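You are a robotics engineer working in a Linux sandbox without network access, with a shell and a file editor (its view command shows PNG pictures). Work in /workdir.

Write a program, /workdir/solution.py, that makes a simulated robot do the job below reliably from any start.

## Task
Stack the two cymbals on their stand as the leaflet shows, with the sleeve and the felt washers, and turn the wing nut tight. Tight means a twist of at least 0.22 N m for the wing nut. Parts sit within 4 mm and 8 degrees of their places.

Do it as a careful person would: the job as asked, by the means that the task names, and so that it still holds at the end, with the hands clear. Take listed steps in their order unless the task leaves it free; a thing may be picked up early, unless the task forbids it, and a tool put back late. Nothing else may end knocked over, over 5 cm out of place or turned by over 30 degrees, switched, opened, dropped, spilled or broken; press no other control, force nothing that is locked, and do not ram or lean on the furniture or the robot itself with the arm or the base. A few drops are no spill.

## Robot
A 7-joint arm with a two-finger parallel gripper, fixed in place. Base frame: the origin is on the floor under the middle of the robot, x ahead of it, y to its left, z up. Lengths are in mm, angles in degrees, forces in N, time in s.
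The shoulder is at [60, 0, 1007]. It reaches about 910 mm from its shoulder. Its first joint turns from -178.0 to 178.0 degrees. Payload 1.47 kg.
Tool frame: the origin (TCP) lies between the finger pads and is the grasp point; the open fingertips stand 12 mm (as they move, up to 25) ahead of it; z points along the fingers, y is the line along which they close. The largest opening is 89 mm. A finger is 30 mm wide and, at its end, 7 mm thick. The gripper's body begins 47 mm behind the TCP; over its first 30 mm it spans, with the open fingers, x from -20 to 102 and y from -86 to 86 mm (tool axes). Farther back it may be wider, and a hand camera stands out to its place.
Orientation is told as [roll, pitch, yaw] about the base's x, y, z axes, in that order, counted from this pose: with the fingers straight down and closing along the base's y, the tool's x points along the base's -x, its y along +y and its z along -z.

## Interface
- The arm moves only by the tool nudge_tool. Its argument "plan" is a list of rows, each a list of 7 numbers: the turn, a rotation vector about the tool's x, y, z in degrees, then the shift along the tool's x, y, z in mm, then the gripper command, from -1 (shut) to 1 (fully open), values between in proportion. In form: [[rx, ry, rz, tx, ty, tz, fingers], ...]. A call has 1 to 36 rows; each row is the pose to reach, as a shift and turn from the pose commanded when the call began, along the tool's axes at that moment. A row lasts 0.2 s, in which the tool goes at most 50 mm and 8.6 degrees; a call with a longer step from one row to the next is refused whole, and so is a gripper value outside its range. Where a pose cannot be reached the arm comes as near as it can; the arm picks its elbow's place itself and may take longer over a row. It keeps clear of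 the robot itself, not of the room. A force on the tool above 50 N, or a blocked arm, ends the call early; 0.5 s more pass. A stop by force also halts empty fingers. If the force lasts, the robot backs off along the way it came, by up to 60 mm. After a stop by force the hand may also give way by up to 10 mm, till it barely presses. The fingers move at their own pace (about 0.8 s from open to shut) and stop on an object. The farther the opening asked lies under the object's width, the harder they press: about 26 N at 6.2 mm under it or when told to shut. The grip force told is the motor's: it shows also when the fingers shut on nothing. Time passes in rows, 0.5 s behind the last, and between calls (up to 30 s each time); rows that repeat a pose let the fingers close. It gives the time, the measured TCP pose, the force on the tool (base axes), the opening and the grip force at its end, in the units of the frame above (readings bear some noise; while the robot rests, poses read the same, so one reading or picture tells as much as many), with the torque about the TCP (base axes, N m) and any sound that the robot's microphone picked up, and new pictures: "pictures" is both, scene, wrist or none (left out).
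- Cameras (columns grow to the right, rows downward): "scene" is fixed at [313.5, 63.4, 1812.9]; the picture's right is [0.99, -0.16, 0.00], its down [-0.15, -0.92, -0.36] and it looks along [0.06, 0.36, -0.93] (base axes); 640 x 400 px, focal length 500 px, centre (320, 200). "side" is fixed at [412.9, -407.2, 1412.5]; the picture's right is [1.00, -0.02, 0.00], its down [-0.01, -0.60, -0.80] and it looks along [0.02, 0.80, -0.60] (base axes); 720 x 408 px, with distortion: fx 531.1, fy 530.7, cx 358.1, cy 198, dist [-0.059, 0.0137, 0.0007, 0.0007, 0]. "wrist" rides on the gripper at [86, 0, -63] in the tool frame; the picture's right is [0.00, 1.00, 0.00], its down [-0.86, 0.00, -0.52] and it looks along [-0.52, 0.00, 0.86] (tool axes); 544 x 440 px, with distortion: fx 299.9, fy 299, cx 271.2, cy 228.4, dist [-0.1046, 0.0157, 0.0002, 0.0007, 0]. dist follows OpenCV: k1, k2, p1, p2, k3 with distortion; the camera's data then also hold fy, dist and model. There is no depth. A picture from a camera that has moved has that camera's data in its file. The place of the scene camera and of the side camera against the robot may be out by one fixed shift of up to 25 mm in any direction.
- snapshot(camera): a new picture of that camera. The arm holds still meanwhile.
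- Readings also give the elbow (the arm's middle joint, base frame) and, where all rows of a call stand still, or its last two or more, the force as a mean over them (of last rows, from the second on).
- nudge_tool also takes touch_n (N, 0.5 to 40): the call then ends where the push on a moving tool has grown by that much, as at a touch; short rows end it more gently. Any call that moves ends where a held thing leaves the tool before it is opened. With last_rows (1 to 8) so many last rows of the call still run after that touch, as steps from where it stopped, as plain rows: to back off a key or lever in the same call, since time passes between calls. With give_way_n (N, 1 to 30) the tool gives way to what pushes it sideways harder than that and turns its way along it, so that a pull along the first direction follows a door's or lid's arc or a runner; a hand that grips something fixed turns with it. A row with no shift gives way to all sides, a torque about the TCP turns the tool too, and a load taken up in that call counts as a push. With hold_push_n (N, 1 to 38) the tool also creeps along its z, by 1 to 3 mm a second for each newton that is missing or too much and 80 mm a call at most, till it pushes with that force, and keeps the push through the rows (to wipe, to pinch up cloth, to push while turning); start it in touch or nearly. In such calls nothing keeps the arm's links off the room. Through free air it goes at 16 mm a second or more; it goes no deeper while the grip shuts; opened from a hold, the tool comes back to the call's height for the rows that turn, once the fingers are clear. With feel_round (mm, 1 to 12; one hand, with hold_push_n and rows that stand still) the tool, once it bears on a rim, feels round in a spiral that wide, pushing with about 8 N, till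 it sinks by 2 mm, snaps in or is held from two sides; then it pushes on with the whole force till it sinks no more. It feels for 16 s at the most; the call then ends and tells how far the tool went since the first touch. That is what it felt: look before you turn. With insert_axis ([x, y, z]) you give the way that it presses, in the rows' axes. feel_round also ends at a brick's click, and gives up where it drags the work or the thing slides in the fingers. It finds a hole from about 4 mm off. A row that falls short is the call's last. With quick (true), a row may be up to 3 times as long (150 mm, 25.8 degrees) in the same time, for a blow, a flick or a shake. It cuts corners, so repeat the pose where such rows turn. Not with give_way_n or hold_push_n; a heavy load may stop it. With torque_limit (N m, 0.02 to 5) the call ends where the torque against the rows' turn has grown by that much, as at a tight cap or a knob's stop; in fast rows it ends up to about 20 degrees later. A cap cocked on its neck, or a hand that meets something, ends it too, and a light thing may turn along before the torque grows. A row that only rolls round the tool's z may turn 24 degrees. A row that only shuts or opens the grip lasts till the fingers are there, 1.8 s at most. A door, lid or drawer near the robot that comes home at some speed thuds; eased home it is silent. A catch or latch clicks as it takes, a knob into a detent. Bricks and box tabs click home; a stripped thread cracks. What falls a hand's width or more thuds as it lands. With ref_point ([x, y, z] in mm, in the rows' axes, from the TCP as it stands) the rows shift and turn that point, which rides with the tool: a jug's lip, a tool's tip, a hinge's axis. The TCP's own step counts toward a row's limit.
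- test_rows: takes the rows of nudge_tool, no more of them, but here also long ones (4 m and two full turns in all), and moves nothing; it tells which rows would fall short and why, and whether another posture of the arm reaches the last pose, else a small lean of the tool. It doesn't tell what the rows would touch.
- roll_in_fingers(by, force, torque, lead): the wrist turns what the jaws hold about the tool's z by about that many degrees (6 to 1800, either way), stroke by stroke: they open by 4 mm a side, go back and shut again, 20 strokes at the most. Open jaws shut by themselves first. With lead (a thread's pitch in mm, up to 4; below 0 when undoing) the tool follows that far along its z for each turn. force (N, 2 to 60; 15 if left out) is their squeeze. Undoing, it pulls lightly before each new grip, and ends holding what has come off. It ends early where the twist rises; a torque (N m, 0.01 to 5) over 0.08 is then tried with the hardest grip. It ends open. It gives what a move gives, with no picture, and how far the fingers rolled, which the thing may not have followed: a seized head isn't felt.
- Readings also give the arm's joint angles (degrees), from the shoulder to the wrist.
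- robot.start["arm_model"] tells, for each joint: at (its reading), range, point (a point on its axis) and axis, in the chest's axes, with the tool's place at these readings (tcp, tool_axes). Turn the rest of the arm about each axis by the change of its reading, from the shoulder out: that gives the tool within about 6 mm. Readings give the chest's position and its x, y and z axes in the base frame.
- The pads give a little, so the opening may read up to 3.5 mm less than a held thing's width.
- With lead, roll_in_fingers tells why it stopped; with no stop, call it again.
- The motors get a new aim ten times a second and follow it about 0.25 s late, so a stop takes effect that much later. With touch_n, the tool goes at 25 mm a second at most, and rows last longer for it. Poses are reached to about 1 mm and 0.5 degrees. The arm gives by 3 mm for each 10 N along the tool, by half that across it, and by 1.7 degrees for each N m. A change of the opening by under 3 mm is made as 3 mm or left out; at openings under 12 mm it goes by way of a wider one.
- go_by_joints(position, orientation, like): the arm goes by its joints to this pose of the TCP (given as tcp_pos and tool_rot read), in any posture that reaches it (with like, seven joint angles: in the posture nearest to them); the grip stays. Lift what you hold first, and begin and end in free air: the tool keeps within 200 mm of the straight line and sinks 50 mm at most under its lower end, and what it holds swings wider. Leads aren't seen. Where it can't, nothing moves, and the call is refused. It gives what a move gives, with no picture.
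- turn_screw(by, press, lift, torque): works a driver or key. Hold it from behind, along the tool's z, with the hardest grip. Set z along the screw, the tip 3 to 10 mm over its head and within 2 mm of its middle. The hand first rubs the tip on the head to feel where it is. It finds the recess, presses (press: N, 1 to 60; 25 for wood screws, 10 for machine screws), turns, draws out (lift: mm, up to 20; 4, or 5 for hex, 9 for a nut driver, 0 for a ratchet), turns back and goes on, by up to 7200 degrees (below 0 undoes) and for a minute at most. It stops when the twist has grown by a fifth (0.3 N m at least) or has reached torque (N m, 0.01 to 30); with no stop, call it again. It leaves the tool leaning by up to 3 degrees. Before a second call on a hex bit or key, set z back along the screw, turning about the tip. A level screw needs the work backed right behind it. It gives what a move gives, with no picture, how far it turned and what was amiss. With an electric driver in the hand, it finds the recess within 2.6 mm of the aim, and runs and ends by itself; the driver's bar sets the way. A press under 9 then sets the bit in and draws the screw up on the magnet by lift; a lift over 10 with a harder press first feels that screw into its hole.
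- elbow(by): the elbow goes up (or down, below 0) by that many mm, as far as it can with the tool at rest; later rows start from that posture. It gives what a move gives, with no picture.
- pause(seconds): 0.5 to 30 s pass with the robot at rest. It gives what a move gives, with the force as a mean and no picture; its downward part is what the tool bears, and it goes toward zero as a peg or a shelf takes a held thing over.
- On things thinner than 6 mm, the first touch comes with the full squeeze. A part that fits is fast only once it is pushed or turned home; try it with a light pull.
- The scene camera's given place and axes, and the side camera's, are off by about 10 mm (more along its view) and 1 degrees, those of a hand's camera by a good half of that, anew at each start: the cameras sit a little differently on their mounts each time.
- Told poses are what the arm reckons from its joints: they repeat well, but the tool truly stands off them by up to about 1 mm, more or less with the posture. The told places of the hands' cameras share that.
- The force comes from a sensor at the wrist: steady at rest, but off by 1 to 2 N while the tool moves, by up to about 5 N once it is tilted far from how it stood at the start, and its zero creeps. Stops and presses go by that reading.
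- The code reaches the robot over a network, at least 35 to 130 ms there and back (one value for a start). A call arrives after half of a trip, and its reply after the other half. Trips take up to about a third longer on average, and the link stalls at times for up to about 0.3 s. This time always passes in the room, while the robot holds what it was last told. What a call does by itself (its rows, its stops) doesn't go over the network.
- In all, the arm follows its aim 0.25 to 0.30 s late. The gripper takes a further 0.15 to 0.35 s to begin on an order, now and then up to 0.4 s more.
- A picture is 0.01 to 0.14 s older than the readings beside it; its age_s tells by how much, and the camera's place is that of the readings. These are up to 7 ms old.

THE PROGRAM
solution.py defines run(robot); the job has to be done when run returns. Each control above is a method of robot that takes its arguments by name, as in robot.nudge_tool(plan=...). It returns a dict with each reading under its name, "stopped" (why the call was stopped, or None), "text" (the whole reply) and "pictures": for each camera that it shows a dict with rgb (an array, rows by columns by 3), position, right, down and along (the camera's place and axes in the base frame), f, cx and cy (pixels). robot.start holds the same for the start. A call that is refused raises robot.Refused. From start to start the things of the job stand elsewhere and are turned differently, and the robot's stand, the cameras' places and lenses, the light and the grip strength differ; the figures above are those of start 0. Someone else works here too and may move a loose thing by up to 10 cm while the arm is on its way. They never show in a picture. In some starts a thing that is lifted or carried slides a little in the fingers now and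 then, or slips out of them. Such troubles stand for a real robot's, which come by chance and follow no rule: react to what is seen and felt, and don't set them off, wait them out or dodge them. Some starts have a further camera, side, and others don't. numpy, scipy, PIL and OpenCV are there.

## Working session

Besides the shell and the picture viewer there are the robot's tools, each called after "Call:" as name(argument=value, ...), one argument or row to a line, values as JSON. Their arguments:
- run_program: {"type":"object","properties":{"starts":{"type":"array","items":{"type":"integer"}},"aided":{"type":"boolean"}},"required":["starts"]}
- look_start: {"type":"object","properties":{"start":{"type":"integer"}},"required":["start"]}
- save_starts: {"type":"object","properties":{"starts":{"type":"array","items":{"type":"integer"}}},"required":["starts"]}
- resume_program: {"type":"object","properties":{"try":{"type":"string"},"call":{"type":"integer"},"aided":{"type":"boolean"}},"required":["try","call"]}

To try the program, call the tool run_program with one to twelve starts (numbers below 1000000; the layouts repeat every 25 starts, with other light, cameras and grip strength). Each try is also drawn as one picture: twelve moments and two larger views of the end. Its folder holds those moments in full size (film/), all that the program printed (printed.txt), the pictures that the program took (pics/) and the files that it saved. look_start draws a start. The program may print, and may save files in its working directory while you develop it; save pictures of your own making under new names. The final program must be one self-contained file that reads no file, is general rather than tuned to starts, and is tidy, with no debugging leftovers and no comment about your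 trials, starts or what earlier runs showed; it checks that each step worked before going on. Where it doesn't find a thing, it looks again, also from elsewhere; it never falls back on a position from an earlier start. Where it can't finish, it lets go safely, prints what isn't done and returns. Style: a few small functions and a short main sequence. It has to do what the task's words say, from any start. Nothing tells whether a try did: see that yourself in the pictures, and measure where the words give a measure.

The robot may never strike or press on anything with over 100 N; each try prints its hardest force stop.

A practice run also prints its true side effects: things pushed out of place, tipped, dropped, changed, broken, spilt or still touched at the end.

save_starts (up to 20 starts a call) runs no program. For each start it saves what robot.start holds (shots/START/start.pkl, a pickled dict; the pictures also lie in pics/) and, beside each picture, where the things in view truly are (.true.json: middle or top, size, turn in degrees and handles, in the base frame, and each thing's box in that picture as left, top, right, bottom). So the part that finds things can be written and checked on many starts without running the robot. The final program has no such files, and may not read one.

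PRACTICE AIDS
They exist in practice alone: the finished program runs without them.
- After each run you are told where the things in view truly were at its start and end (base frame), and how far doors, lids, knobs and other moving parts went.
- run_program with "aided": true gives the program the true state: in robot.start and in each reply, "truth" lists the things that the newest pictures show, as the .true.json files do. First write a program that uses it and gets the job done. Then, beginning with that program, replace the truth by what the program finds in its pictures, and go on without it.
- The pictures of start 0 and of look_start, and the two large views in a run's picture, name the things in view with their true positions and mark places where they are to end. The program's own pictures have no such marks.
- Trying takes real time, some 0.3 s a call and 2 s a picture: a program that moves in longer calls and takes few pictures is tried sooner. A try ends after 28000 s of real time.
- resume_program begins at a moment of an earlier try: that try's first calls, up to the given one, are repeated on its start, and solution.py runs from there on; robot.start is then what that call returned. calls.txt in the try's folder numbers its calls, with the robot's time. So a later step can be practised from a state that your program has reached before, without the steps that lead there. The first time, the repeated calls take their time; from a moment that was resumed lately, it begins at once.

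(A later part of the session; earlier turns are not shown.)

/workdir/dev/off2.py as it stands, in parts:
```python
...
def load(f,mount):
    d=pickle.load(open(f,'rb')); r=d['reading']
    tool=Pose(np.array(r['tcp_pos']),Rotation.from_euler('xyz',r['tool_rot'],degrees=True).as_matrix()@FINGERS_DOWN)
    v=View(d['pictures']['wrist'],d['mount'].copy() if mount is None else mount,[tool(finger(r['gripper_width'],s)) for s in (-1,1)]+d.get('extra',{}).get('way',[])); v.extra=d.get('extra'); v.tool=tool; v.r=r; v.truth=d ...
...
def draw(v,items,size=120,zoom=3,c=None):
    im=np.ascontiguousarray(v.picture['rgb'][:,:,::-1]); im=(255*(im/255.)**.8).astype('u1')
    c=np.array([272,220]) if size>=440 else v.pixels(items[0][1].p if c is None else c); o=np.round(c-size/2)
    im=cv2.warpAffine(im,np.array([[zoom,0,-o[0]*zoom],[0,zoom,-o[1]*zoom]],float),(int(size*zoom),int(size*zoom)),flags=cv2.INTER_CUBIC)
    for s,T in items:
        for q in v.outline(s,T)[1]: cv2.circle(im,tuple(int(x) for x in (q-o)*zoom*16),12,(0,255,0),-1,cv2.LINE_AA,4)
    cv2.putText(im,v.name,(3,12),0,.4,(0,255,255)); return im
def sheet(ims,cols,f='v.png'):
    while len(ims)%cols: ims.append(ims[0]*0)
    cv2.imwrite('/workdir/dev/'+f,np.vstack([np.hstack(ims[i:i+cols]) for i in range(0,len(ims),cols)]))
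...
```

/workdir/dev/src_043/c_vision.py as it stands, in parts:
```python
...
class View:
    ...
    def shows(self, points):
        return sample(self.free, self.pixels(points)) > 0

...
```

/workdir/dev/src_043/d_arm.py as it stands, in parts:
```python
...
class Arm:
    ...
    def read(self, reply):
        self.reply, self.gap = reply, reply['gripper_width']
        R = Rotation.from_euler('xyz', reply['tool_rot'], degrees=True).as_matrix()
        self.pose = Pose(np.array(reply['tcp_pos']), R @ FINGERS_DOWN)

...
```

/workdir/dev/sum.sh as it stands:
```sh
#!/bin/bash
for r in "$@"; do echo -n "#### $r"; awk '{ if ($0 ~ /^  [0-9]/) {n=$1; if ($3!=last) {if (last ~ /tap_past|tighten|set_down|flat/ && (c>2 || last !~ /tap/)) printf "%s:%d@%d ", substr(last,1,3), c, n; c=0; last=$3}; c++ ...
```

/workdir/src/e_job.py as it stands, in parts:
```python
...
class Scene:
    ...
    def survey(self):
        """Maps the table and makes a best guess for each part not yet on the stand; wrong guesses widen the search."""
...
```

Call:
run_program(
  starts=[285,295,296,297,298,299,300,301,302,303,304,305],
  aided=true,
)

```text
start 285: the program ran to its end; ended at 784 s after 394 calls; force stops 0; side effects: none; picture: runs/044_start285/film.png
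truly, at the start (base frame, mm): cymbal stand middle [525.0, 260.0, 823.0], turned -43.0 degrees; cymbal sleeve middle [770.0, -164.0, 762.0], turned -46.0 degrees; red felt washer middle [276.0, 276.0, 751.0], turned -23.0 degrees; large cymbal middle [350.0, 506.0, 800.0], turned -45.0 degrees; black felt washer middle [100.0, 473.0, 746.0], turned 146.0 degrees; small cymbal middle [762.0, 79.0, 801.0], turned -43.0 degrees; black felt washer middle [317.0, 349.0, 755.0], turned 148.0 degrees; wing nut middle [605.0, 59.0, 761.0], turned -165.0 degrees; felt board middle [318.0, 474.0, 779.0], turned -45.0 degrees
truly, at the end (base frame, mm): cymbal stand middle [525.0, 260.0, 823.0], turned -43.0 degrees; cymbal sleeve middle [525.0, 259.0, 867.0], turned -15.0 degrees; red felt washer middle [525.0, 259.0, 861.0], turned -47.0 degrees; large cymbal middle [524.0, 259.0, 857.0], turned -62.0 degrees; black felt washer middle [524.0, 259.0, 888.0], turned 84.0 degrees; small cymbal middle [524.0, 259.0, 872.0], turned 9.0 degrees; black felt washer middle [525.0, 260.0, 874.0], turned 118.0 degrees; wing nut middle [525.0, 260.0, 905.0], turned 36.0 degrees; cymbal board middle [725.0, 39.0, 779.0], turned -43.0 degrees; cymbal leaflet middle [759.0, 499.0, 873.0], turned -32.0 degrees; felt board middle [318.0, 474.0, 779.0], turned -45.0 degrees

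start 295: the program ran to its end; ended at 827 s after 385 calls; force stops 0; side effects: none; picture: runs/044_start295/film.png
truly, at the start (base frame, mm): cymbal stand middle [503.0, 364.0, 823.0], turned -41.0 degrees; cymbal sleeve middle [670.0, 97.0, 771.0], turned 86.0 degrees; red felt washer middle [257.0, 370.0, 746.0], turned 175.0 degrees; large cymbal middle [288.0, 595.0, 800.0], turned -48.0 degrees; black felt washer middle [139.0, 495.0, 755.0], turned -135.0 degrees; small cymbal middle [768.0, 181.0, 801.0], turned -42.0 degrees; black felt washer middle [236.0, 473.0, 755.0], turned 67.0 degrees; wing nut middle [746.0, 83.0, 761.0], turned -70.0 degrees; felt board middle [255.0, 565.0, 779.0], turned -48.0 degrees
truly, at the end (base frame, mm): cymbal stand middle [503.0, 364.0, 823.0], turned -42.0 degrees; cymbal sleeve middle [503.0, 364.0, 867.0], turned 113.0 degrees; red felt washer middle [503.0, 364.0, 861.0], turned 158.0 degrees; large cymbal middle [503.0, 364.0, 857.0], turned -64.0 degrees; black felt washer middle [503.0, 364.0, 888.0], turned -172.0 degrees; small cymbal middle [503.0, 363.0, 872.0], turned -3.0 degrees; black felt washer middle [503.0, 364.0, 874.0], turned 47.0 degrees; wing nut middle [503.0, 364.0, 905.0], turned -158.0 degrees; cymbal leaflet middle [729.0, 605.0, 873.0], turned -35.0 degrees; cymbal board middle [731.0, 140.0, 779.0], turned -42.0 degrees; felt board middle [255.0, 565.0, 779.0], turned -48.0 degrees
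second black felt: the fingers did not get the second black felt
second black felt: the second black felt was not where it was expected

start 296: the program ran to its end; ended at 806 s after 387 calls; force stops 0; side effects: none; picture: runs/044_start296/film.png
truly, at the start (base frame, mm): cymbal stand middle [521.0, 336.0, 823.0], turned -77.0 degrees; cymbal sleeve middle [647.0, 183.0, 767.0], turned 31.0 degrees; red felt washer middle [274.0, 400.0, 755.0], turned -129.0 degrees; large cymbal middle [367.0, 572.0, 800.0], turned -44.0 degrees; black felt washer middle [163.0, 595.0, 746.0], turned -84.0 degrees; small cymbal middle [780.0, 145.0, 801.0], turned -45.0 degrees; black felt washer middle [380.0, 412.0, 751.0], turned 131.0 degrees; wing nut middle [706.0, -43.0, 761.0], turned 147.0 degrees; felt board middle [336.0, 540.0, 779.0], turned -44.0 degrees; cymbal board middle [741.0, 106.0, 779.0], turned -45.0 degrees
truly, at the end (base frame, mm): cymbal stand middle [521.0, 336.0, 823.0], turned -77.0 degrees; cymbal sleeve middle [521.0, 336.0, 867.0], turned 53.0 degrees; red felt washer middle [521.0, 336.0, 861.0], turned -155.0 degrees; large cymbal middle [522.0, 335.0, 857.0], turned -56.0 degrees; black felt washer middle [522.0, 336.0, 887.0], turned -135.0 degrees; small cymbal middle [522.0, 335.0, 872.0], turned -7.0 degrees; black felt washer middle [522.0, 336.0, 874.0], turned 19.0 degrees; wing nut middle [521.0, 336.0, 905.0], turned -57.0 degrees; cymbal leaflet middle [771.0, 576.0, 873.0], turned -58.0 degrees; cymbal board middle [741.0, 106.0, 779.0], turned -45.0 degrees; felt board middle [336.0, 540.0, 779.0], turned -44.0 degrees

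start 297: the program ran to its end; ended at 898 s after 434 calls; force stops 0; side effects: none; picture: runs/044_start297/film.png
truly, at the start (base frame, mm): cymbal stand middle [578.0, 304.0, 823.0], turned -37.0 degrees; cymbal sleeve middle [689.0, 105.0, 771.0], turned -4.0 degrees; red felt washer middle [270.0, 426.0, 755.0], turned -45.0 degrees; large cymbal middle [385.0, 541.0, 800.0], turned -45.0 degrees; black felt washer middle [352.0, 317.0, 746.0], turned 70.0 degrees; small cymbal middle [820.0, 111.0, 801.0], turned -59.0 degrees; black felt washer middle [384.0, 380.0, 752.0], turned 158.0 degrees; wing nut middle [743.0, -71.0, 753.0], turned 171.0 degrees
truly, at the end (base frame, mm): cymbal stand middle [578.0, 304.0, 823.0], turned -37.0 degrees; cymbal sleeve middle [578.0, 304.0, 867.0], turned 14.0 degrees; red felt washer middle [579.0, 304.0, 861.0], turned -74.0 degrees; large cymbal middle [578.0, 304.0, 857.0], turned -74.0 degrees; black felt washer middle [579.0, 304.0, 874.0], turned -7.0 degrees; small cymbal middle [579.0, 304.0, 872.0], turned -23.0 degrees; black felt washer middle [578.0, 305.0, 888.0], turned 70.0 degrees; wing nut middle [578.0, 304.0, 905.0], turned 1.0 degrees; cymbal board middle [773.0, 84.0, 779.0], turned -59.0 degrees; cymbal leaflet middle [832.0, 566.0, 873.0], turned -34.0 degrees; felt board middle [353.0, 509.0, 779.0], turned -45.0 degrees
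first black felt: the fingers did not get the first black felt
first black felt: the first black felt was not where it was expected
second black felt: the fingers did not get the second black felt

start 298: the program ran to its end; ended at 769 s after 362 calls; force stops 0; side effects: none; picture: runs/044_start298/film.png
truly, at the start (base frame, mm): cymbal stand middle [523.0, 261.0, 823.0], turned -58.0 degrees; cymbal sleeve middle [670.0, -51.0, 771.0], turned -33.0 degrees; red felt washer middle [233.0, 363.0, 755.0], turned -62.0 degrees; large cymbal middle [353.0, 506.0, 800.0], turned -44.0 degrees; black felt washer middle [186.0, 565.0, 746.0], turned 74.0 degrees; small cymbal middle [801.0, 65.0, 801.0], turned -44.0 degrees; black felt washer middle [287.0, 290.0, 753.0], turned 16.0 degrees; wing nut middle [728.0, 201.0, 752.0], turned -47.0 degrees; felt board middle [321.0, 473.0, 779.0], turned -44.0 degrees
truly, at the end (base frame, mm): cymbal stand middle [523.0, 261.0, 823.0], turned -58.0 degrees; cymbal sleeve middle [523.0, 261.0, 867.0], turned -4.0 degrees; red felt washer middle [524.0, 261.0, 861.0], turned -107.0 degrees; large cymbal middle [523.0, 261.0, 857.0], turned -60.0 degrees; black felt washer middle [523.0, 261.0, 888.0], turned 29.0 degrees; small cymbal middle [524.0, 260.0, 872.0], turned 12.0 degrees; black felt washer middle [523.0, 261.0, 874.0], turned -17.0 degrees; wing nut middle [523.0, 261.0, 905.0], turned 155.0 degrees; cymbal board middle [763.0, 26.0, 779.0], turned -44.0 degrees; cymbal leaflet middle [808.0, 492.0, 873.0], turned -61.0 degrees; felt board middle [321.0, 474.0, 779.0], turned -44.0 degrees

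start 299: the program ran to its end; ended at 850 s after 410 calls; force stops 0; side effects: none; picture: runs/044_start299/film.png
truly, at the start (base frame, mm): cymbal stand middle [625.0, 302.0, 823.0], turned -24.0 degrees; cymbal sleeve middle [827.0, 297.0, 762.0], turned -58.0 degrees; red felt washer middle [360.0, 335.0, 746.0], turned 45.0 degrees; large cymbal middle [448.0, 571.0, 800.0], turned -48.0 degrees; black felt washer middle [271.0, 559.0, 754.0], turned 48.0 degrees; small cymbal middle [866.0, 145.0, 801.0], turned -45.0 degrees; black felt washer middle [336.0, 634.0, 751.0], turned 125.0 degrees; wing nut middle [752.0, 171.0, 761.0], turned 90.0 degrees; felt board middle [414.0, 541.0, 779.0], turned -48.0 degrees
truly, at the end (base frame, mm): cymbal stand middle [625.0, 302.0, 823.0], turned -24.0 degrees; cymbal sleeve middle [626.0, 302.0, 867.0], turned 4.0 degrees; red felt washer middle [626.0, 302.0, 861.0], turned 30.0 degrees; large cymbal middle [626.0, 302.0, 857.0], turned -62.0 degrees; black felt washer middle [625.0, 301.0, 874.0], turned -56.0 degrees; small cymbal middle [625.0, 301.0, 872.0], turned -12.0 degrees; black felt washer middle [626.0, 302.0, 888.0], turned 63.0 degrees; wing nut middle [625.0, 302.0, 905.0], turned -130.0 degrees; cymbal board middle [827.0, 106.0, 779.0], turned -45.0 degrees; cymbal leaflet middle [868.0, 566.0, 873.0], turned -42.0 degrees; felt board middle [414.0, 541.0, 779.0], turned -48.0 degrees

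start 300: the program ran to its end; ended at 1121 s after 453 calls; force stops 0; side effects: none; picture: runs/044_start300/film.png
truly, at the start (base frame, mm): cymbal stand middle [528.0, 413.0, 823.0], turned -41.0 degrees; cymbal sleeve middle [711.0, 77.0, 771.0], turned 22.0 degrees; red felt washer middle [197.0, 593.0, 755.0], turned 12.0 degrees; large cymbal middle [337.0, 641.0, 800.0], turned -42.0 degrees; black felt washer middle [114.0, 669.0, 746.0], turned 46.0 degrees; small cymbal middle [783.0, 238.0, 801.0], turned -49.0 degrees; black felt washer middle [309.0, 438.0, 752.0], turned -60.0 degrees; wing nut middle [665.0, 113.0, 761.0], turned 20.0 degrees; felt board middle [307.0, 608.0, 779.0], turned -42.0 degrees
truly, at the end (base frame, mm): cymbal stand middle [528.0, 413.0, 823.0], turned -41.0 degrees; cymbal sleeve middle [528.0, 413.0, 867.0], turned 64.0 degrees; red felt washer middle [261.0, 662.0, 755.0], turned 14.0 degrees; large cymbal middle [337.0, 641.0, 800.0], turned -42.0 degrees; black felt washer middle [114.0, 669.0, 746.0], turned 46.0 degrees; small cymbal middle [783.0, 238.0, 801.0], turned -49.0 degrees; black felt washer middle [309.0, 438.0, 752.0], turned -60.0 degrees; wing nut middle [665.0, 113.0, 761.0], turned 20.0 degrees; cymbal board middle [741.0, 202.0, 779.0], turned -49.0 degrees; cymbal leaflet middle [794.0, 634.0, 873.0], turned -59.0 degrees; felt board middle [307.0, 608.0, 779.0], turned -42.0 degrees
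red felt: the fingers did not get the red felt
red felt: the red felt was not where it was expected
red felt: the red felt was not where it was expected
red felt: the red felt was not where it was expected
red felt: the red felt was not where it was expected
red felt: the red felt was not where it was expected
red felt: the red felt was not where it was expected
red felt: the red felt was not where it was expected
red felt: the red felt was not where it was expected
red felt: the red felt was not where it was expected
red felt: the red felt was not where it was expected
red felt: the red felt was not where it was expected
red felt: the red felt was not where it was expected
red felt: the red felt was not where it was expected
red felt: the red felt was not where it was expected
red felt: the red felt was not where it was expected
red felt: the red felt was not where it was expected
red felt: the red felt was not where it was expected
red felt: the red felt was not where it was expected
red felt: the red felt was not where it was expected
red felt: the red felt was not where it was expected
red felt: the red felt was not where it was expected
red felt: the red felt was not where it was expected
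red felt: the red felt was not where it was expected
Not done: red felt, large cymbal, first black felt, small cymbal, second black felt, wing nut

start 301: the program ran to its end; ended at 861 s after 405 calls; force stops 0; side effects: none; picture: runs/044_start301/film.png
truly, at the start (base frame, mm): cymbal stand middle [457.0, 346.0, 823.0], turned -32.0 degrees; cymbal sleeve middle [537.0, 15.0, 762.0], turned 131.0 degrees; red felt washer middle [251.0, 457.0, 754.0], turned -137.0 degrees; large cymbal middle [247.0, 609.0, 800.0], turned -44.0 degrees; black felt washer middle [173.0, 395.0, 753.0], turned -164.0 degrees; small cymbal middle [709.0, 190.0, 801.0], turned -49.0 degrees; black felt washer middle [28.0, 616.0, 746.0], turned -6.0 degrees; wing nut middle [771.0, 92.0, 756.0], turned 128.0 degrees; felt board middle [216.0, 577.0, 779.0], turned -44.0 degrees; red synth plug middle [222.0, 796.0, 747.0], turned -45.0 degrees; red synth plug middle [204.0, 814.0, 747.0], turned -45.0 degrees
truly, at the end (base frame, mm): cymbal stand middle [457.0, 347.0, 823.0], turned -32.0 degrees; cymbal sleeve middle [457.0, 347.0, 867.0], turned 168.0 degrees; red felt washer middle [457.0, 346.0, 861.0], turned -170.0 degrees; large cymbal middle [457.0, 347.0, 857.0], turned -46.0 degrees; black felt washer middle [457.0, 346.0, 888.0], turned 178.0 degrees; small cymbal middle [457.0, 346.0, 872.0], turned 5.0 degrees; black felt washer middle [457.0, 347.0, 874.0], turned -57.0 degrees; wing nut middle [457.0, 347.0, 905.0], turned 41.0 degrees; cymbal board middle [667.0, 154.0, 779.0], turned -49.0 degrees; cymbal leaflet middle [671.0, 630.0, 873.0], turned -40.0 degrees; felt board middle [216.0, 577.0, 779.0], turned -43.0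 degrees
red felt: the fingers did not get the red felt
red felt: the red felt was not where it was expected

start 302: the program ran to its end; ended at 795 s after 392 calls; force stops 0; side effects: none; picture: runs/044_start302/film.png
truly, at the start (base frame, mm): cymbal stand middle [616.0, 321.0, 823.0], turned -65.0 degrees; cymbal sleeve middle [662.0, 123.0, 768.0], turned -32.0 degrees; red felt washer middle [375.0, 362.0, 752.0], turned -131.0 degrees; large cymbal middle [442.0, 571.0, 800.0], turned -50.0 degrees; black felt washer middle [276.0, 552.0, 755.0], turned -21.0 degrees; small cymbal middle [838.0, 159.0, 801.0], turned -38.0 degrees; black felt washer middle [437.0, 433.0, 755.0], turned 85.0 degrees; wing nut middle [790.0, -31.0, 761.0], turned 121.0 degrees; felt board middle [407.0, 542.0, 779.0], turned -50.0 degrees
truly, at the end (base frame, mm): cymbal stand middle [616.0, 321.0, 823.0], turned -65.0 degrees; cymbal sleeve middle [615.0, 321.0, 867.0], turned -18.0 degrees; red felt washer middle [616.0, 320.0, 861.0], turned 135.0 degrees; large cymbal middle [616.0, 321.0, 857.0], turned -62.0 degrees; black felt washer middle [616.0, 320.0, 874.0], turned -68.0 degrees; small cymbal middle [615.0, 321.0, 872.0], turned -6.0 degrees; black felt washer middle [616.0, 321.0, 888.0], turned 69.0 degrees; wing nut middle [616.0, 321.0, 905.0], turned -165.0 degrees; cymbal board middle [804.0, 116.0, 779.0], turned -38.0 degrees; cymbal leaflet middle [855.0, 591.0, 873.0], turned -37.0 degrees; felt board middle [407.0, 542.0, 779.0], turned -50.0 degrees

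start 303: the program ran to its end; ended at 1052 s after 510 calls; force stops 0; side effects: none; picture: runs/044_start303/film.png
truly, at the start (base frame, mm): cymbal stand middle [540.0, 243.0, 823.0], turned -33.0 degrees; cymbal sleeve middle [706.0, -140.0, 768.0], turned 108.0 degrees; red felt washer middle [323.0, 300.0, 746.0], turned -11.0 degrees; large cymbal middle [344.0, 521.0, 800.0], turned -45.0 degrees; black felt washer middle [261.0, 427.0, 755.0], turned 36.0 degrees; small cymbal middle [762.0, 87.0, 801.0], turned -32.0 degrees; black felt washer middle [478.0, 447.0, 746.0], turned 36.0 degrees; wing nut middle [632.0, -4.0, 761.0], turned 8.0 degrees; felt board middle [312.0, 489.0, 779.0], turned -45.0 degrees; red synth plug middle [328.0, 690.0, 747.0], turned -45.0 degrees; red synth plug middle [311.0, 708.0, 747.0], turned -45.0 degrees; yellow synth plug middle [296.0, 723.0, 747.0], turned -45.0 degrees; yellow synth plug middle [278.0, 740.0, 747.0], turned -45.0 degrees; purple synth plug middle [263.0, 755.0, 747.0], turned -45.0 degrees; purple synth plug middle [245.0, 773.0, 747.0], turned -45.0 degrees
truly, at the end (base frame, mm): cymbal stand middle [566.0, 184.0, 823.0], turned -33.0 degrees; cymbal sleeve middle [566.0, 184.0, 867.0], turned 136.0 degrees; red felt washer middle [566.0, 185.0, 861.0], turned -36.0 degrees; large cymbal middle [566.0, 184.0, 857.0], turned -72.0 degrees; black felt washer middle [566.0, 184.0, 874.0], turned 0.0 degrees; small cymbal middle [566.0, 184.0, 872.0], turned 12.0 degrees; black felt washer middle [566.0, 184.0, 888.0], turned 7.0 degrees; wing nut middle [566.0, 184.0, 905.0], turned 47.0 degrees; cymbal board middle [733.0, 40.0, 779.0], turned -32.0 degrees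; cymbal leaflet middle [763.0, 505.0, 873.0], turned -35.0 degrees
wing nut: the fingers did not get the wing nut
wing nut: the fingers did not get the wing nut
wing nut: the arm did not arrive (out of reach)
wing nut: the arm did not arrive (out of reach)
wing nut: the arm did not arrive (out of reach)
wing nut: the wing nut was not where it was expected
wing nut: the arm did not arrive (out of reach)
wing nut: the arm did not arrive (out of reach)
wing nut: the arm did not arrive (out of reach)

start 304: the program ran to its end; ended at 772 s after 389 calls; force stops 0; side effects: none; picture: runs/044_start304/film.png
truly, at the start (base frame, mm): cymbal stand middle [553.0, 239.0, 823.0], turned -29.0 degrees; cymbal sleeve middle [596.0, 67.0, 762.0], turned 88.0 degrees; red felt washer middle [135.0, 433.0, 751.0], turned -98.0 degrees; large cymbal middle [354.0, 488.0, 800.0], turned -43.0 degrees; black felt washer middle [204.0, 563.0, 746.0], turned -39.0 degrees; small cymbal middle [794.0, 64.0, 801.0], turned -46.0 degrees; black felt washer middle [240.0, 332.0, 755.0], turned -81.0 degrees; wing nut middle [679.0, -13.0, 761.0], turned -71.0 degrees; felt board middle [324.0, 455.0, 779.0], turned -43.0 degrees; red synth plug middle [328.0, 690.0, 747.0], turned -45.0 degrees; red synth plug middle [311.0, 708.0, 747.0], turned -45.0 degrees; yellow synth plug middle [296.0, 723.0, 747.0], turned -45.0 degrees; yellow synth plug middle [278.0, 740.0, 747.0], turned -45.0 degrees; purple synth plug middle [263.0, 755.0, 747.0], turned -45.0 degrees; purple synth plug middle [245.0, 773.0, 747.0], turned -45.0 degrees
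truly, at the end (base frame, mm): cymbal stand middle [567.0, 323.0, 823.0], turned -28.0 degrees; cymbal sleeve middle [567.0, 323.0, 867.0], turned 118.0 degrees; red felt washer middle [567.0, 323.0, 861.0], turned 162.0 degrees; large cymbal middle [566.0, 322.0, 857.0], turned -70.0 degrees; black felt washer middle [567.0, 323.0, 874.0], turned -88.0 degrees; small cymbal middle [567.0, 322.0, 872.0], turned -19.0 degrees; black felt washer middle [567.0, 323.0, 888.0], turned -103.0 degrees; wing nut middle [567.0, 323.0, 905.0], turned -123.0 degrees; cymbal leaflet middle [780.0, 475.0, 873.0], turned -26.0 degrees; felt board middle [324.0, 455.0, 779.0], turned -43.0 degrees; cymbal board middle [755.0, 26.0, 779.0], turned -46.0 degrees

start 305: the program ran to its end; ended at 865 s after 407 calls; force stops 0; side effects: none; picture: runs/044_start305/film.png
truly, at the start (base frame, mm): cymbal stand middle [620.0, 334.0, 823.0], turned -34.0 degrees; cymbal sleeve middle [863.0, -110.0, 762.0], turned 69.0 degrees; red felt washer middle [414.0, 380.0, 746.0], turned -161.0 degrees; large cymbal middle [420.0, 576.0, 800.0], turned -45.0 degrees; black felt washer middle [260.0, 666.0, 746.0], turned -164.0 degrees; small cymbal middle [862.0, 156.0, 801.0], turned -47.0 degrees; black felt washer middle [323.0, 435.0, 755.0], turned -150.0 degrees; wing nut middle [746.0, 183.0, 761.0], turned -75.0 degrees; felt board middle [389.0, 545.0, 779.0], turned -45.0 degrees
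truly, at the end (base frame, mm): cymbal stand middle [620.0, 334.0, 823.0], turned -34.0 degrees; cymbal sleeve middle [620.0, 334.0, 867.0], turned 106.0 degrees; red felt washer middle [620.0, 334.0, 861.0], turned 108.0 degrees; large cymbal middle [620.0, 334.0, 857.0], turned -60.0 degrees; black felt washer middle [620.0, 334.0, 888.0], turned 154.0 degrees; small cymbal middle [620.0, 334.0, 872.0], turned -13.0 degrees; black felt washer middle [620.0, 335.0, 874.0], turned 147.0 degrees; wing nut middle [620.0, 334.0, 905.0], turned -141.0 degrees; cymbal leaflet middle [813.0, 573.0, 873.0], turned -40.0 degrees; cymbal board middle [822.0, 119.0, 779.0], turned -47.0 degrees; felt board middle [389.0, 545.0, 779.0], turned -45.0 degrees
first black felt: the fingers did not get the first black felt
first black felt: the fingers did not get the first black felt
```

```bash
cd /workdir; dev/sum.sh 044_start300 044_start303 | cut -c1-700; grep -n "^survey\|^recog" runs/044_start300/log.txt | cut -c1-150 | head -24; python3 - <<'E'
exec(open('/workdir/dev/off2.py').read())
fs=sorted(glob.glob('runs/044_start300/*survey.pkl'))
ims=[]
for f in fs[5:20]:
    v=load(f,None); c=np.array([261,662,755.])
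    if v.shows(c[None])[0]: ims.append(draw(v,[],size=160,zoom=2,c=c))
sheet(ims[:8],4)
E
```

```text
#### 044_start300
sleeve: r.80 [ 0.4 -0.1 19. ] r.61 
red: r.85 !!the fingers did not get the red felt@74 r.00 !!NOTTHERE@81 r.00 !!NOTTHERE@99 r.00 !!NOTTHERE@107 r.00 !!NOTTHERE@129 r.00 !!NOTTHERE@147 r.00 !!NOTTHERE@169 r.00 !!NOTTHERE@177 r.00 !!NOTTHERE@197 r.00 !!NOTTHERE@215 r.00 !!NOTTHERE@237 r.00 !!NOTTHERE@247 r.00 !!NOTTHERE@265 r.00 !!NOTTHERE@285 r.00 !!NOTTHERE@303 r.00 !!NOTTHERE@311 r.00 !!NOTTHERE@333 r.00 !!NOTTHERE@351 r.00 !!NOTTHERE@373 r.00 !!NOTTHERE@383 r.00 !!NOTTHERE@401 r.00 !!NOTTHERE@423 r.00 !!NOTTHERE@441 r.00 !!NOTTHERE@449 
#### 044_start303
sleeve: r.71 [-1.2 0.4 21.2] r.59 
red: r.87 [-0.6 0.3 21.2] r.68 
large: r.77 [-0.4 3.1 97.5] r.71 
first: r.80 [-1.7 0.1 20.8] r.70 
small: r.76 [-0.1 1.3 73.1] r.55 
second: r.80 [-0.6 -0.3 20.8] r.65 
wing: r.48 r.48 !!the fingers did not get the wing nut@283 r.48 r.48 set:5@305 r.49 r.49 !!the fingers did not get the wing nut@317 r.40 r.40 set:1@333 set:1@336 set:1@339 r.13 r.14 !!NOTTHERE@345 r.32 r.32 set:1@374 set:1@377 set:6@385 r.48 r.48 [ 0.4 -0.5 15.7] tap:10@415 r.37 r.45 tig:76@502 r.35 r.35 
22:survey large c[337. 642. 809.] small c[783. 238. 809.] sleeve[711.  78. 750.] red fel[197. 594. 749.] first b[308. 437. 746.] second [114. 670. 740
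28:recognise 0.80 [710.5  77.7 749.7] tilt 0.4
50:recognise 0.61 [527.1 413.5 845.6] tilt 0.1
57:recognise 0.85 [196.4 593.5 749.6] tilt 1.3
72:recognise 0.00 [175.9 606.4 761.3] tilt 91.7
83:survey large c[336. 641. 809.] small c[782. 238. 808.] first b[308. 440. 745.] second [114. 670. 740.] wing nu[665. 113. 749.]
87:recognise 0.00 [552.9 424.3 910.3] tilt 4.0
96:recognise 0.00 [546.3 427.7 870.1] tilt 5.0
109:survey large c[337. 642. 809.] small c[783. 239. 808.] first b[308. 440. 746.] second [114. 669. 741.] wing nu[665. 113. 749.]
115:recognise 0.00 [549.2 424.3 891.7] tilt 1.7
126:survey large c[337. 642. 809.] small c[782. 238. 809.] first b[310. 438. 746.] second [114. 670. 740.] wing nu[666. 113. 749.]
130:recognise 0.00 [552.8 423.6 910.1] tilt 5.0
143:survey large c[336. 642. 809.] small c[783. 239. 809.] first b[308. 440. 746.] second [114. 670. 739.] wing nu[665. 114. 749.]
149:recognise 0.00 [546.8 427.9 868.6] tilt 5.1
158:recognise 0.00 [544.4 430.2 865.5] tilt 8.0
169:survey large c[337. 642. 809.] small c[783. 239. 808.] first b[114. 670. 741.] second [308. 440. 746.] wing nu[666. 114. 749.]
175:recognise 0.00 [543.8 431.  868.1] tilt 1.9
186:survey large c[337. 642. 809.] small c[783. 238. 808.] first b[309. 438. 746.] second [114. 670. 740.] wing nu[666. 113. 749.]
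190:recognise 0.00 [546.4 428.  868.1] tilt 2.5
203:survey large c[336. 641. 809.] small c[782. 238. 808.] first b[308. 440. 745.] second [114. 670. 739.] wing nu[665. 114. 749.]
209:recognise 0.00 [545.3 428.9 865.5] tilt 3.2
220:recognise 0.00 [552.6 424.7 910.2] tilt 5.8
231:survey large c[337. 642. 809.] small c[783. 239. 809.] first b[308. 440. 746.] second [114. 670. 740.] wing nu[666. 114. 749.]
235:recognise 0.00 [546.1 429.1 867.7] tilt 4.7
```

View /workdir/dev/v.png

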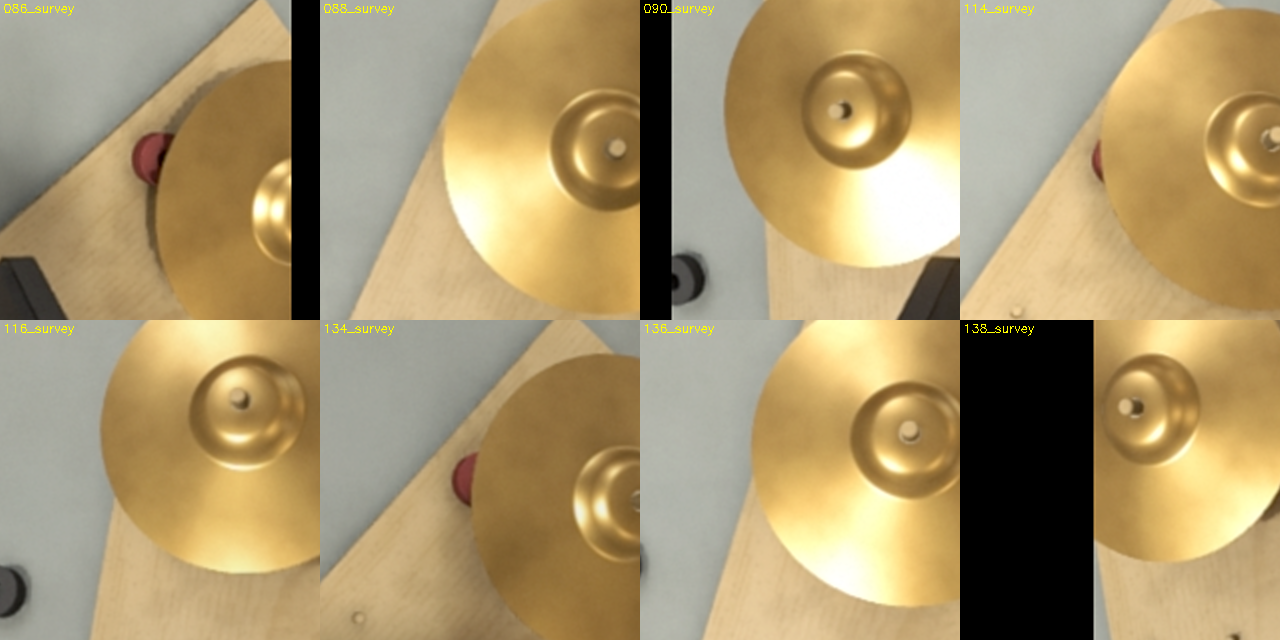

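```bash
cd /workdir; cat dev/L.sh; dev/L.sh 044_start303 270 388 215 | grep -v "look_from\|survey" | cut -c1-215
```

```text
#!/bin/bash
awk -v a=$2 -v b=$3 '{ if ($0 ~ /^  [0-9]/) n=$1; if (n>=a && n<=b) print }' /workdir/runs/$1/log.txt | sed -e 's/  */ /g' -e 's/ M[-0-9.]*//' -e 's/ J\[[^]]*\]//' | grep -v "look_from\|^SETBACK in put_on\|^follow False" | cut -c1-${4:-170}; echo
recognise 0.65 [566.3 184.3 883.6] tilt 0.2
located second black felt [566.2 184.3 883.6] err [0.2 0.3 0.6] tilt 0.0/0 roll 0
== wing nut
recognise 0.48 [631.3 -3.5 750.4] tilt 0.8
recognise 0.48 [631.2 -3.7 750.5] tilt 0.3
located wing nut [631.2 -3.6 749.3] err [ 0.2 0.4 -0.2] tilt 0.0/0 roll -0
way cost 2 width 21 off axis 0
 280 507s pick_small [630.8 -4.1 846.4] tw[ 0 0 -8] F[-0.5, 0.2, 0.3] w29.9/0.1 | [631.0, -4.0, 761.0] t0 hand [ 0.1 0.1 85.4]
 281 508s pick_small [631.9 -2.9 827.6] tw[ 0 0 -8] F[-0.5, -0.1, 0.4] w29.9/0.0 | [631.0, -4.0, 761.0] t0 hand [-1.2 1.1 66.6]
 282 512s pick_small [631.6 -4.3 781.5] tw[ 0 0 -8] F[-0.6, -0.9, 0.6] w29.9/0.5 TOUCH | [631.0, -4.0, 761.0] t0 hand [-0.6 -0.3 20.5]
 283 514s pick_small [630.2 -3.3 847.6] tw[ 0 0 -8] F[-0.7, 0.0, 0.1] w29.9/0.0 | [631.0, -4.0, 761.0] t0 hand [ 0.4 0.9 86.6]
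 284 516s attempt [630.9 -3.4 877.3] tw[ 0 0 -8] F[-0.4, 0.1, 0.0] w29.9/0.0 | [631.0, -4.0, 761.0] t0 hand [ -0.2 0.8 116.3]
 285 517s attempt [630.9 -3.3 877.3] tw[ 0 0 -8] F[-0.4, 0.1, 0.1] w29.9/0.1 | [631.0, -4.0, 761.0] t0 hand [ -0.2 0.9 116.3]
== wing nut
recognise 0.48 [630.9 -3.3 749.7] tilt 0.8
recognise 0.48 [630.9 -3.4 749.8] tilt 0.5
located wing nut [630.9 -3.5 749.3] err [-0.1 0.5 -0.2] tilt 0.0/0 roll 0
way cost 22 width 48.5 off axis 0
 292 533s untwist [ 631.2 -4.4 1010.9] tw[ 0 0 70] F[-0.5, -0.2, 0.2] w88.6/0.1 
 293 535s untwist [ 540.3 -3.1 1060.5] tw[0 0 0] F[-0.3, -0.1, 0.4] w88.6/0.1 
 294 538s pick_small [630.7 -3.3 850.1] tw[ 0 0 82] F[-0.5, 0.0, 0.1] w57.6/0.1 | [631.0, -4.0, 761.0] t0 hand [ 0.6 -0.2 89.1]
 295 540s pick_small [630.6 -3. 830.6] tw[ 0 0 82] F[-0.5, -0.1, 0.4] w57.6/0.0 | [631.0, -4.0, 761.0] t0 hand [ 0.9 -0.3 69.6]
 296 544s pick_small [630.7 -3.5 781.1] tw[ 0 0 82] F[-0.4, 0.0, 0.5] w57.6/0.1 | [631.0, -4.0, 761.0] t0 hand [ 0.5 -0.2 20.1]
 297 545s pick_small [630.8 -3.9 781.2] tw[ 0 0 82] F[-0.5, 0.1, 0.6] w49.0/23.2 | [631.0, -4.0, 761.0] t0 hand [ 0.3 -0.1 20.2]
 298 547s pick_small [631.5 -4.3 793.5] tw[ 1 0 82] F[-0.5, -0.1, -0.3] w49.0/23.5 | [632.0, -4.0, 773.0] t0 hand [-0.1 -0.4 20.5]
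 299 548s pick_small [630.8 -2.8 850.6] tw[-1 0 82] F[-0.5, -0.1, -0.1] w49.0/23.6 | [631.0, -3.0, 830.0] t1 hand [ 0.1 -0.3 20.6]
 300 557s set_down [514.8 342.6 803.1] tw[ 0 0 -33] F[-0.4, -0.2, -0.1] w49.0/23.6 | [515.0, 343.0, 786.0] t1 hand [ 0.4 0.1 17.1]
 301 560s set_down [515.3 342.1 769. ] tw[ 0 0 -33] F[-0.6, 0.0, 0.9] w49.0/23.0 TOUCH | [515.0, 343.0, 752.0] t0 hand [ 0.7 -0.7 17. ]
 302 562s set_down [515.3 342.1 769. ] tw[ 0 0 -33] F[-0.4, 0.0, 0.3] w60.8/0.2 | [515.0, 343.0, 752.0] t0 hand [ 0.7 -0.6 17. ]
 303 563s set_down [515.3 342.1 769. ] tw[ 0 0 -33] F[-0.5, 0.0, 0.4] w60.8/0.1 | [515.0, 343.0, 752.0] t0 hand [ 0.7 -0.6 17. ]
 304 564s set_down [514.9 341.7 839.1] tw[ 0 0 -33] F[-0.4, -0.1, 0.0] w60.8/0.0 | [515.0, 343.0, 752.0] t0 hand [ 1. -0.7 87.1]
== wing nut
recognise 0.49 [516. 342.9 741.2] tilt 1.3
recognise 0.49 [516. 343. 741.2] tilt 1.3
located wing nut [515.8 342.8 740.3] err [ 0.8 -0.2 -0.2] tilt 0.0/0 roll -0
way cost 5 width 21 off axis 0
 311 580s pick_small [516.2 342.6 837.8] tw[ 0 0 57] F[-0.3, -0.1, 0.2] w30.2/0.0 | [515.0, 343.0, 752.0] t0 hand [-1.1 -0.1 85.8]
 312 581s pick_small [515.4 342.8 817.6] tw[ 0 0 57] F[-0.3, -0.3, 0.3] w30.2/0.1 | [515.0, 343.0, 752.0] t0 hand [-0.6 0.1 65.6]
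 313 585s pick_small [516.2 342.7 768.7] tw[ 0 0 57] F[-0.4, -0.2, 0.2] w30.2/0.1 | [515.0, 343.0, 752.0] t0 hand [-1.3 0.2 16.7]
 314 587s pick_small [515.3 342.9 768.8] tw[ 0 0 57] F[-0.6, 0.1, 0.6] w20.9/27.9 | [516.0, 343.0, 752.0] t0 hand [ 0.6 -0.3 16.8]
 315 588s pick_small [515.9 343.2 780.2] tw[ 0 0 57] F[-0.4, -0.1, -0.4] w20.9/28.1 | [516.0, 343.0, 763.0] t0 hand [ 0.1 0.2 17.2]
 316 590s pick_small [515.8 342.5 838.5] tw[ 0 0 57] F[-0.5, -0.2, 0.1] w0.0/21.5 stopped in row 3: the held thing left the tool; the commanded pose is now the measured one | [510.0, 339.0, 750.0] t90 hand [-4.3 5.1
 317 591s pick_small [515.8 342.5 838.4] tw[ 0 0 57] F[-0.4, -0.1, 0.2] w0.0/21.2 | [510.0, 339.0, 750.0] t90 hand [-4.3 5.1 88.4]
 318 593s attempt [515.7 342.5 868.3] tw[ 0 0 57] F[-0.5, -0.1, 0.0] w0.0/21.1 | [510.0, 339.0, 750.0] t90 hand [ -4.2 5. 118.3]
 319 594s attempt [515.7 342.5 868. ] tw[ 0 0 57] F[-0.6, -0.1, 0.0] w0.0/21.7 | [510.0, 339.0, 750.0] t90 hand [ -4.2 5. 118. ]
== wing nut
recognise 0.40 [507.9 328.3 752.6] tilt 93.2
recognise 0.40 [507.4 328.2 752.8] tilt 95.0
located wing nut [507.4 328.2 752.1] err [-0.1 0.4 1.1] tilt 95.0/90 roll -20
way cost 22 width 12.2 off axis 90
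 326 611s pick_small [477.3 350.7 844.1] tw[-14 16 52] F[0.0, -0.4, 0.1] w21.6/0.1 | [510.0, 339.0, 750.0] t90 hand [ 1. -4. 100.2]
 327 612s pick_small [484.5 346.5 825.8] tw[-14 16 51] F[0.0, -0.3, 0.1] w21.6/0.1 | [510.0, 339.0, 750.0] t90 hand [-0.3 -5.1 80.2]
 328 616s pick_small [500.2 339.2 780.3] tw[-13 16 49] F[-0.2, -0.5, 0.3] w21.6/0.0 | [510.0, 339.0, 750.0] t90 hand [-1.2 -4.7 31.5]
 329 618s pick_small [500.1 339.1 780.3] tw[-13 16 49] F[0.0, -0.6, 0.4] w13.3/27.8 | [510.0, 340.0, 750.0] t90 hand [-1.4 -5.7 31.3]
 330 619s pick_small [496.3 341.1 790.7] tw[-13 16 50] F[0.1, -0.5, -0.3] w13.3/28.1 | [506.0, 342.0, 761.0] t90 hand [-1.3 -5.6 30.7]
 331 620s pick_small [477.6 350.5 845.5] tw[-14 16 52] F[-0.1, -0.5, -0.1] w13.3/28.0 | [487.0, 351.0, 815.0] t90 hand [-1.6 -5.3 31.4]
 332 627s set_down [457.6 354.3 879.8] tw[ 24 69 127] F[0.4, -1.2, 0.2] w13.3/27.9 | [487.0, 350.0, 868.0] t28 hand [-0.8 -6.1 31.4]
SETBACK in set_down the arm did not arrive (out of reach)
 333 629s attempt [458.5 353.9 909.9] tw[ 24 69 126] F[0.5, -1.3, 0.0] w13.3/28.3 | [488.0, 350.0, 898.0] t28 hand [-1.3 -6.1 31.4]
 334 630s attempt [458.4 353.8 909.6] tw[ 24 69 126] F[0.5, -1.3, 0.0] w13.3/27.9 | [488.0, 350.0, 898.0] t28 hand [-1.4 -6.4 31.3]
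 335 633s set_down [440. 354.4 891.9] tw[ 23 70 128] F[0.6, -1.2, 0.2] w13.3/27.4 | [469.0, 351.0, 880.0] t28 hand [-1.6 -5.9 30.9]
SETBACK in set_down the arm did not arrive (out of reach)
 336 635s attempt [440. 354. 922.] tw[ 23 69 128] F[0.4, -1.2, 0.1] w13.3/27.9 | [469.0, 350.0, 910.0] t28 hand [-1. -5.9 31.1]
 337 636s attempt [439.9 353.9 921.9] tw[ 23 69 128] F[0.4, -1.1, 0.1] w13.3/27.9 | [469.0, 350.0, 910.0] t28 hand [-1.2 -6. 31.1]
 338 638s set_down [503.1 354.2 849.8] tw[ 25 67 124] F[0.5, -1.1, 0.4] w13.0/27.7 | [533.0, 350.0, 837.0] t32 hand [-1.1 -5.8 32.3]
SETBACK in set_down the arm did not arrive (out of reach)
 339 640s attempt [502.6 354.3 879.4] tw[ 25 68 124] F[0.6, -1.3, 0.0] w13.0/28.0 | [532.0, 351.0, 866.0] t32 hand [-1.9 -4.9 32. ]
 340 642s attempt [502.6 354.3 879.2] tw[ 25 67 124] F[0.6, -1.3, 0.0] w13.0/27.7 | [532.0, 351.0, 866.0] t32 hand [-1.9 -5.1 31.9]
== wing nut
recognise 0.13 [482.8 344.8 759.4] tilt 84.0
recognise 0.14 [481.7 344.6 758.5] tilt 80.5
SETBACK in locate the wing nut was not where it was expected
 347 660s attempt [507. 328.5 917.4] tw[ 0 0 70] F[-0.5, -0.5, 0.1] w88.9/0.1 
 348 661s attempt [507.1 328.4 917.2] tw[ 0 0 70] F[-0.5, -0.5, 0.1] w88.9/0.1 
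== wing nut
 349 662s untwist [ 506.9 328.7 1009.5] tw[ 0 0 70] F[-0.3, -0.3, 0.1] w88.9/0.0 
 350 666s untwist [ -6.5 475.6 1060.6] tw[0 0 0] F[-0.1, -0.4, 0.4] w88.9/0.2 
recognise 0.32 [461.3 341.8 752. ] tilt 87.3
recognise 0.32 [461.3 342.2 750.7] tilt 86.3
located wing nut [461.3 342.2 750.9] err [1.3 0.9 1.6] tilt 86.3/90 roll -12
way cost 21 width 12.2 off axis 90
 367 707s pick_small [451.5 324.2 848.2] tw[ 6 11 -20] F[-0.5, -0.6, 0.2] w20.9/0.0 | [450.0, 347.0, 750.0] t90 hand [ -1.3 -5.9 100.6]
 368 708s pick_small [451.5 329.1 828.6] tw[ 5 11 -20] F[-0.7, -0.5, 0.3] w20.9/0.1 | [450.0, 347.0, 750.0] t90 hand [-1.6 -5.5 80.4]
 369 712s pick_small [454. 339.5 780.7] tw[ 6 11 -19] F[-0.5, -0.7, 0.2] w20.9/0.1 | [450.0, 347.0, 750.0] t90 hand [-1.8 -5.1 31.4]
 370 713s pick_small [454. 339.4 780.7] tw[ 6 11 -19] F[-0.5, -0.7, 0.2] w13.3/27.5 | [451.0, 347.0, 750.0] t90 hand [-1.3 -4.3 31.4]
 371 715s pick_small [453.4 336.7 792.1] tw[ 6 11 -19] F[-0.6, -0.5, -0.2] w13.3/27.4 | [450.0, 344.0, 762.0] t90 hand [-1.6 -4.6 30.8]
 372 716s pick_small [451.3 324.6 849.2] tw[ 6 11 -21] F[-0.6, -0.5, -0.1] w13.3/28.0 | [448.0, 332.0, 819.0] t90 hand [-1.4 -4.4 30.9]
 373 722s set_down [ 432.7 326.7 1009.6] tw[ 23 65 117] F[0.3, -1.4, 0.2] w13.3/28.0 | [461.0, 327.0, 996.0] t38 hand [-1.7 -4.6 31. ]
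SETBACK in set_down the arm did not arrive (out of reach)
 374 724s attempt [ 432.6 327. 1039.2] tw[ 23 65 117] F[0.5, -1.2, 0.1] w13.3/28.6 | [461.0, 327.0, 1025.0] t38 hand [-1.5 -4.2 31.4]
 375 726s attempt [ 432.6 327. 1039. ] tw[ 23 65 117] F[0.5, -1.2, 0.1] w13.3/27.7 | [461.0, 327.0, 1025.0] t38 hand [-1.5 -4.3 31.3]
 376 727s set_down [ 425.4 326.9 1030.2] tw[ 23 66 120] F[0.5, -1.3, 0.3] w13.3/28.1 | [454.0, 326.0, 1016.0] t37 hand [-1.8 -4.1 31.6]
SETBACK in set_down the arm did not arrive (out of reach)
 377 729s attempt [ 425.7 326.9 1060.1] tw[ 23 66 120] F[0.4, -1.3, 0.1] w13.3/28.1 | [454.0, 326.0, 1046.0] t37 hand [-1.7 -4. 31.3]
 378 730s attempt [ 425.7 326.8 1060. ] tw[ 23 66 120] F[0.4, -1.3, 0.1] w13.3/27.9 | [454.0, 326.0, 1046.0] t37 hand [-1.8 -4.1 31.3]
 379 739s set_down [415.4 337.6 966.9] tw[ 27 -66 -123] F[1.5, 0.1, 0.4] w13.3/27.7 | [417.0, 308.0, 954.0] t34 hand [-1.7 -5.4 31.8]
 380 740s set_down [425.7 346. 798. ] tw[ 27 -67 -123] F[1.5, -0.3, 0.4] w13.3/28.2 | [427.0, 317.0, 785.0] t34 hand [-1.2 -4.9 31.4]
 381 743s set_down [425.3 345.4 768.5] tw[ 27 -67 -123] F[1.4, -0.3, 1.6] w13.3/28.0 TOUCH | [427.0, 316.0, 755.0] t34 hand [-1.6 -4.6 32. ]
 382 745s set_down [425.4 345.6 768.8] tw[ 26 -67 -122] F[1.9, 0.0, 2.3] w18.0/0.1 | [428.0, 318.0, 755.0] t30 hand [-2.6 -3.3 30.7]
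 383 747s set_down [425. 366.7 768.7] tw[ 27 -66 -121] F[1.8, -0.4, 1.3] w18.4/0.0 | [426.0, 324.0, 752.0] t0 hand [-1.1 -9.1 44.9]
 384 748s set_down [425.5 390.6 784.1] tw[ 28 -65 -119] F[1.7, -0.2, 1.1] w18.4/0.1 | [426.0, 324.0, 752.0] t0 hand [-0.3 -9.7 73.3]
SETBACK in set_down the arm did not arrive (out of reach)
 385 750s attempt [425.1 389.9 814.4] tw[ 28 -65 -119] F[1.5, -0.2, 0.8] w18.4/0.2 | [426.0, 324.0, 752.0] t0 hand [-0.7 16.4 89.3]
 386 751s attempt [425.2 390. 814.4] tw[ 28 -65 -119] F[1.5, -0.2, 0.7] w18.4/0.0 | [426.0, 324.0, 752.0] t0 hand [-0.6 16.2 89.4]
== wing nut
```

```bash
cd /workdir; grep -E "^  (33[1-9]|37[2-9]|38[0-4]) " runs/044_start303/log.txt | sed -e 's/  */ /g' -e 's/F\[.*J\[/J[/' | cut -c1-100; python3 - <<'E'
import pickle,glob
s=pickle.load(open(sorted(glob.glob('/workdir/shots/*/start.pkl'))[0],'rb'))
m=s['arm_model']
print(m if not isinstance(m,dict) else {k:(v if k!='joints' else '') for k,v in m.items()})
for j in m['joints']: print(j)
E
grep -h "out of reach" runs/03[5-9]*/log.txt runs/04*/log.txt | sort | uniq -c; grep -l "out of reach" runs/03[5-9]*/log.txt runs/04*/log.txt
```

```text
 331 620s pick_small [477.6 350.5 845.5] tw[-14 16 52] J[ 1 -30 43 79] | [487.0, 351.0, 815.0] t90 h
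 332 627s set_down [457.6 354.3 879.8] tw[ 24 69 127] J[ 99 -173 136 176] | [487.0, 350.0, 868.0] t2
 333 629s attempt [458.5 353.9 909.9] tw[ 24 69 126] J[ 104 -169 138 175] | [488.0, 350.0, 898.0] t2
 334 630s attempt [458.4 353.8 909.6] tw[ 24 69 126] J[ 104 -169 138 175] | [488.0, 350.0, 898.0] t2
 335 633s set_down [440. 354.4 891.9] tw[ 23 70 128] J[ 101 -172 140 176] | [469.0, 351.0, 880.0] t2
 336 635s attempt [440. 354. 922.] tw[ 23 69 128] J[ 106 -168 142 175] | [469.0, 350.0, 910.0] t28 h
 337 636s attempt [439.9 353.9 921.9] tw[ 23 69 128] J[ 106 -168 142 175] | [469.0, 350.0, 910.0] t2
 338 638s set_down [503.1 354.2 849.8] tw[ 25 67 124] J[ 96 -173 126 176] | [533.0, 350.0, 837.0] t3
 339 640s attempt [502.6 354.3 879.4] tw[ 25 68 124] J[ 100 -169 129 175] | [532.0, 351.0, 866.0] t3
 372 716s pick_small [451.3 324.6 849.2] tw[ 6 11 -21] J[-17 21 34 -39] | [448.0, 332.0, 819.0] t90 
 373 722s set_down [ 432.7 326.7 1009.6] tw[ 23 65 117] J[ 65 -42 25 175] | [461.0, 327.0, 996.0] t3
 374 724s attempt [ 432.6 327. 1039.2] tw[ 23 65 117] J[ 62 -34 27 167] | [461.0, 327.0, 1025.0] t38
 375 726s attempt [ 432.6 327. 1039. ] tw[ 23 65 117] J[ 62 -34 27 167] | [461.0, 327.0, 1025.0] t38
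 376 727s set_down [ 425.4 326.9 1030.2] tw[ 23 66 120] J[ 64 -34 29 172] | [454.0, 326.0, 1016.0] t
 377 729s attempt [ 425.7 326.9 1060.1] tw[ 23 66 120] J[ 61 -28 31 165] | [454.0, 326.0, 1046.0] t3
 378 730s attempt [ 425.7 326.8 1060. ] tw[ 23 66 120] J[ 61 -28 31 165] | [454.0, 326.0, 1046.0] t3
 379 739s set_down [415.4 337.6 966.9] tw[ 27 -66 -123] J[ -17 -23 120 -132] | [417.0, 308.0, 954.0]
 380 740s set_down [425.7 346. 798. ] tw[ 27 -67 -123] J[ -15 -18 105 -124] | [427.0, 317.0, 785.0] 
 381 743s set_down [425.3 345.4 768.5] tw[ 27 -67 -123] J[ -14 -18 103 -123] TOUCH | [427.0, 316.0, 
 382 745s set_down [425.4 345.6 768.8] tw[ 26 -67 -122] J[ -15 -18 103 -123] | [428.0, 318.0, 755.0]
 383 747s set_down [425. 366.7 768.7] tw[ 27 -66 -121] J[ -14 -17 109 -124] | [426.0, 324.0, 752.0] 
 384 748s set_down [425.5 390.6 784.1] tw[ 28 -65 -119] J[ -16 -16 123 -128] | [426.0, 324.0, 752.0]
{'at': [72.07, -21.9, 1.62, 122.76, 0.44, 79.12, -106.74], 'range': [[-175.0, 175.0], [-116.0, 118.0], [-175.0, 175.0], [-3.0, 181.0], [-175.0, 175.0], [-95.0, 178.0], [-175.0, 175.0]], 'point': [[60.0, 0.0, 0.0], [60.0, 0.0, 0.0], [26.4, -104.0, 271.9], [39.9, -57.2, 291.4], [139.1, 279.5, 303.0], [139.1, 279.5, 303.0], [160.9, 352.3, 206.0]], 'axis': [[0.0, 0.0, 1.0], [-0.9514, 0.3079, 0.0], [-0.1148, -0.3549, 0.9278], [-0.9591, 0.2828, -0.0106], [0.2796, 0.9414, -0.1885], [-0.9588, 0.2842, -0.0031], [0.003, -0.0006, -1.0]], 'slides': [False, False, False, False, False, False, False], 'tcp': [161.4, 352.2, 56.2], 'tool_axes': [[-1.0, -0.004, -0.003], [-0.004, 1.0, -0.0007], [0.003, -0.0006, -1.0]]}
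      1 SETBACK in put_on the arm did not arrive (out of reach)
      6 SETBACK in set_down the arm did not arrive (out of reach)
runs/038_start249/log.txt
runs/044_start303/log.txtTraceback (most recent call last):
  File "<stdin>", line 5, in <module>
KeyError: 'joints'
```

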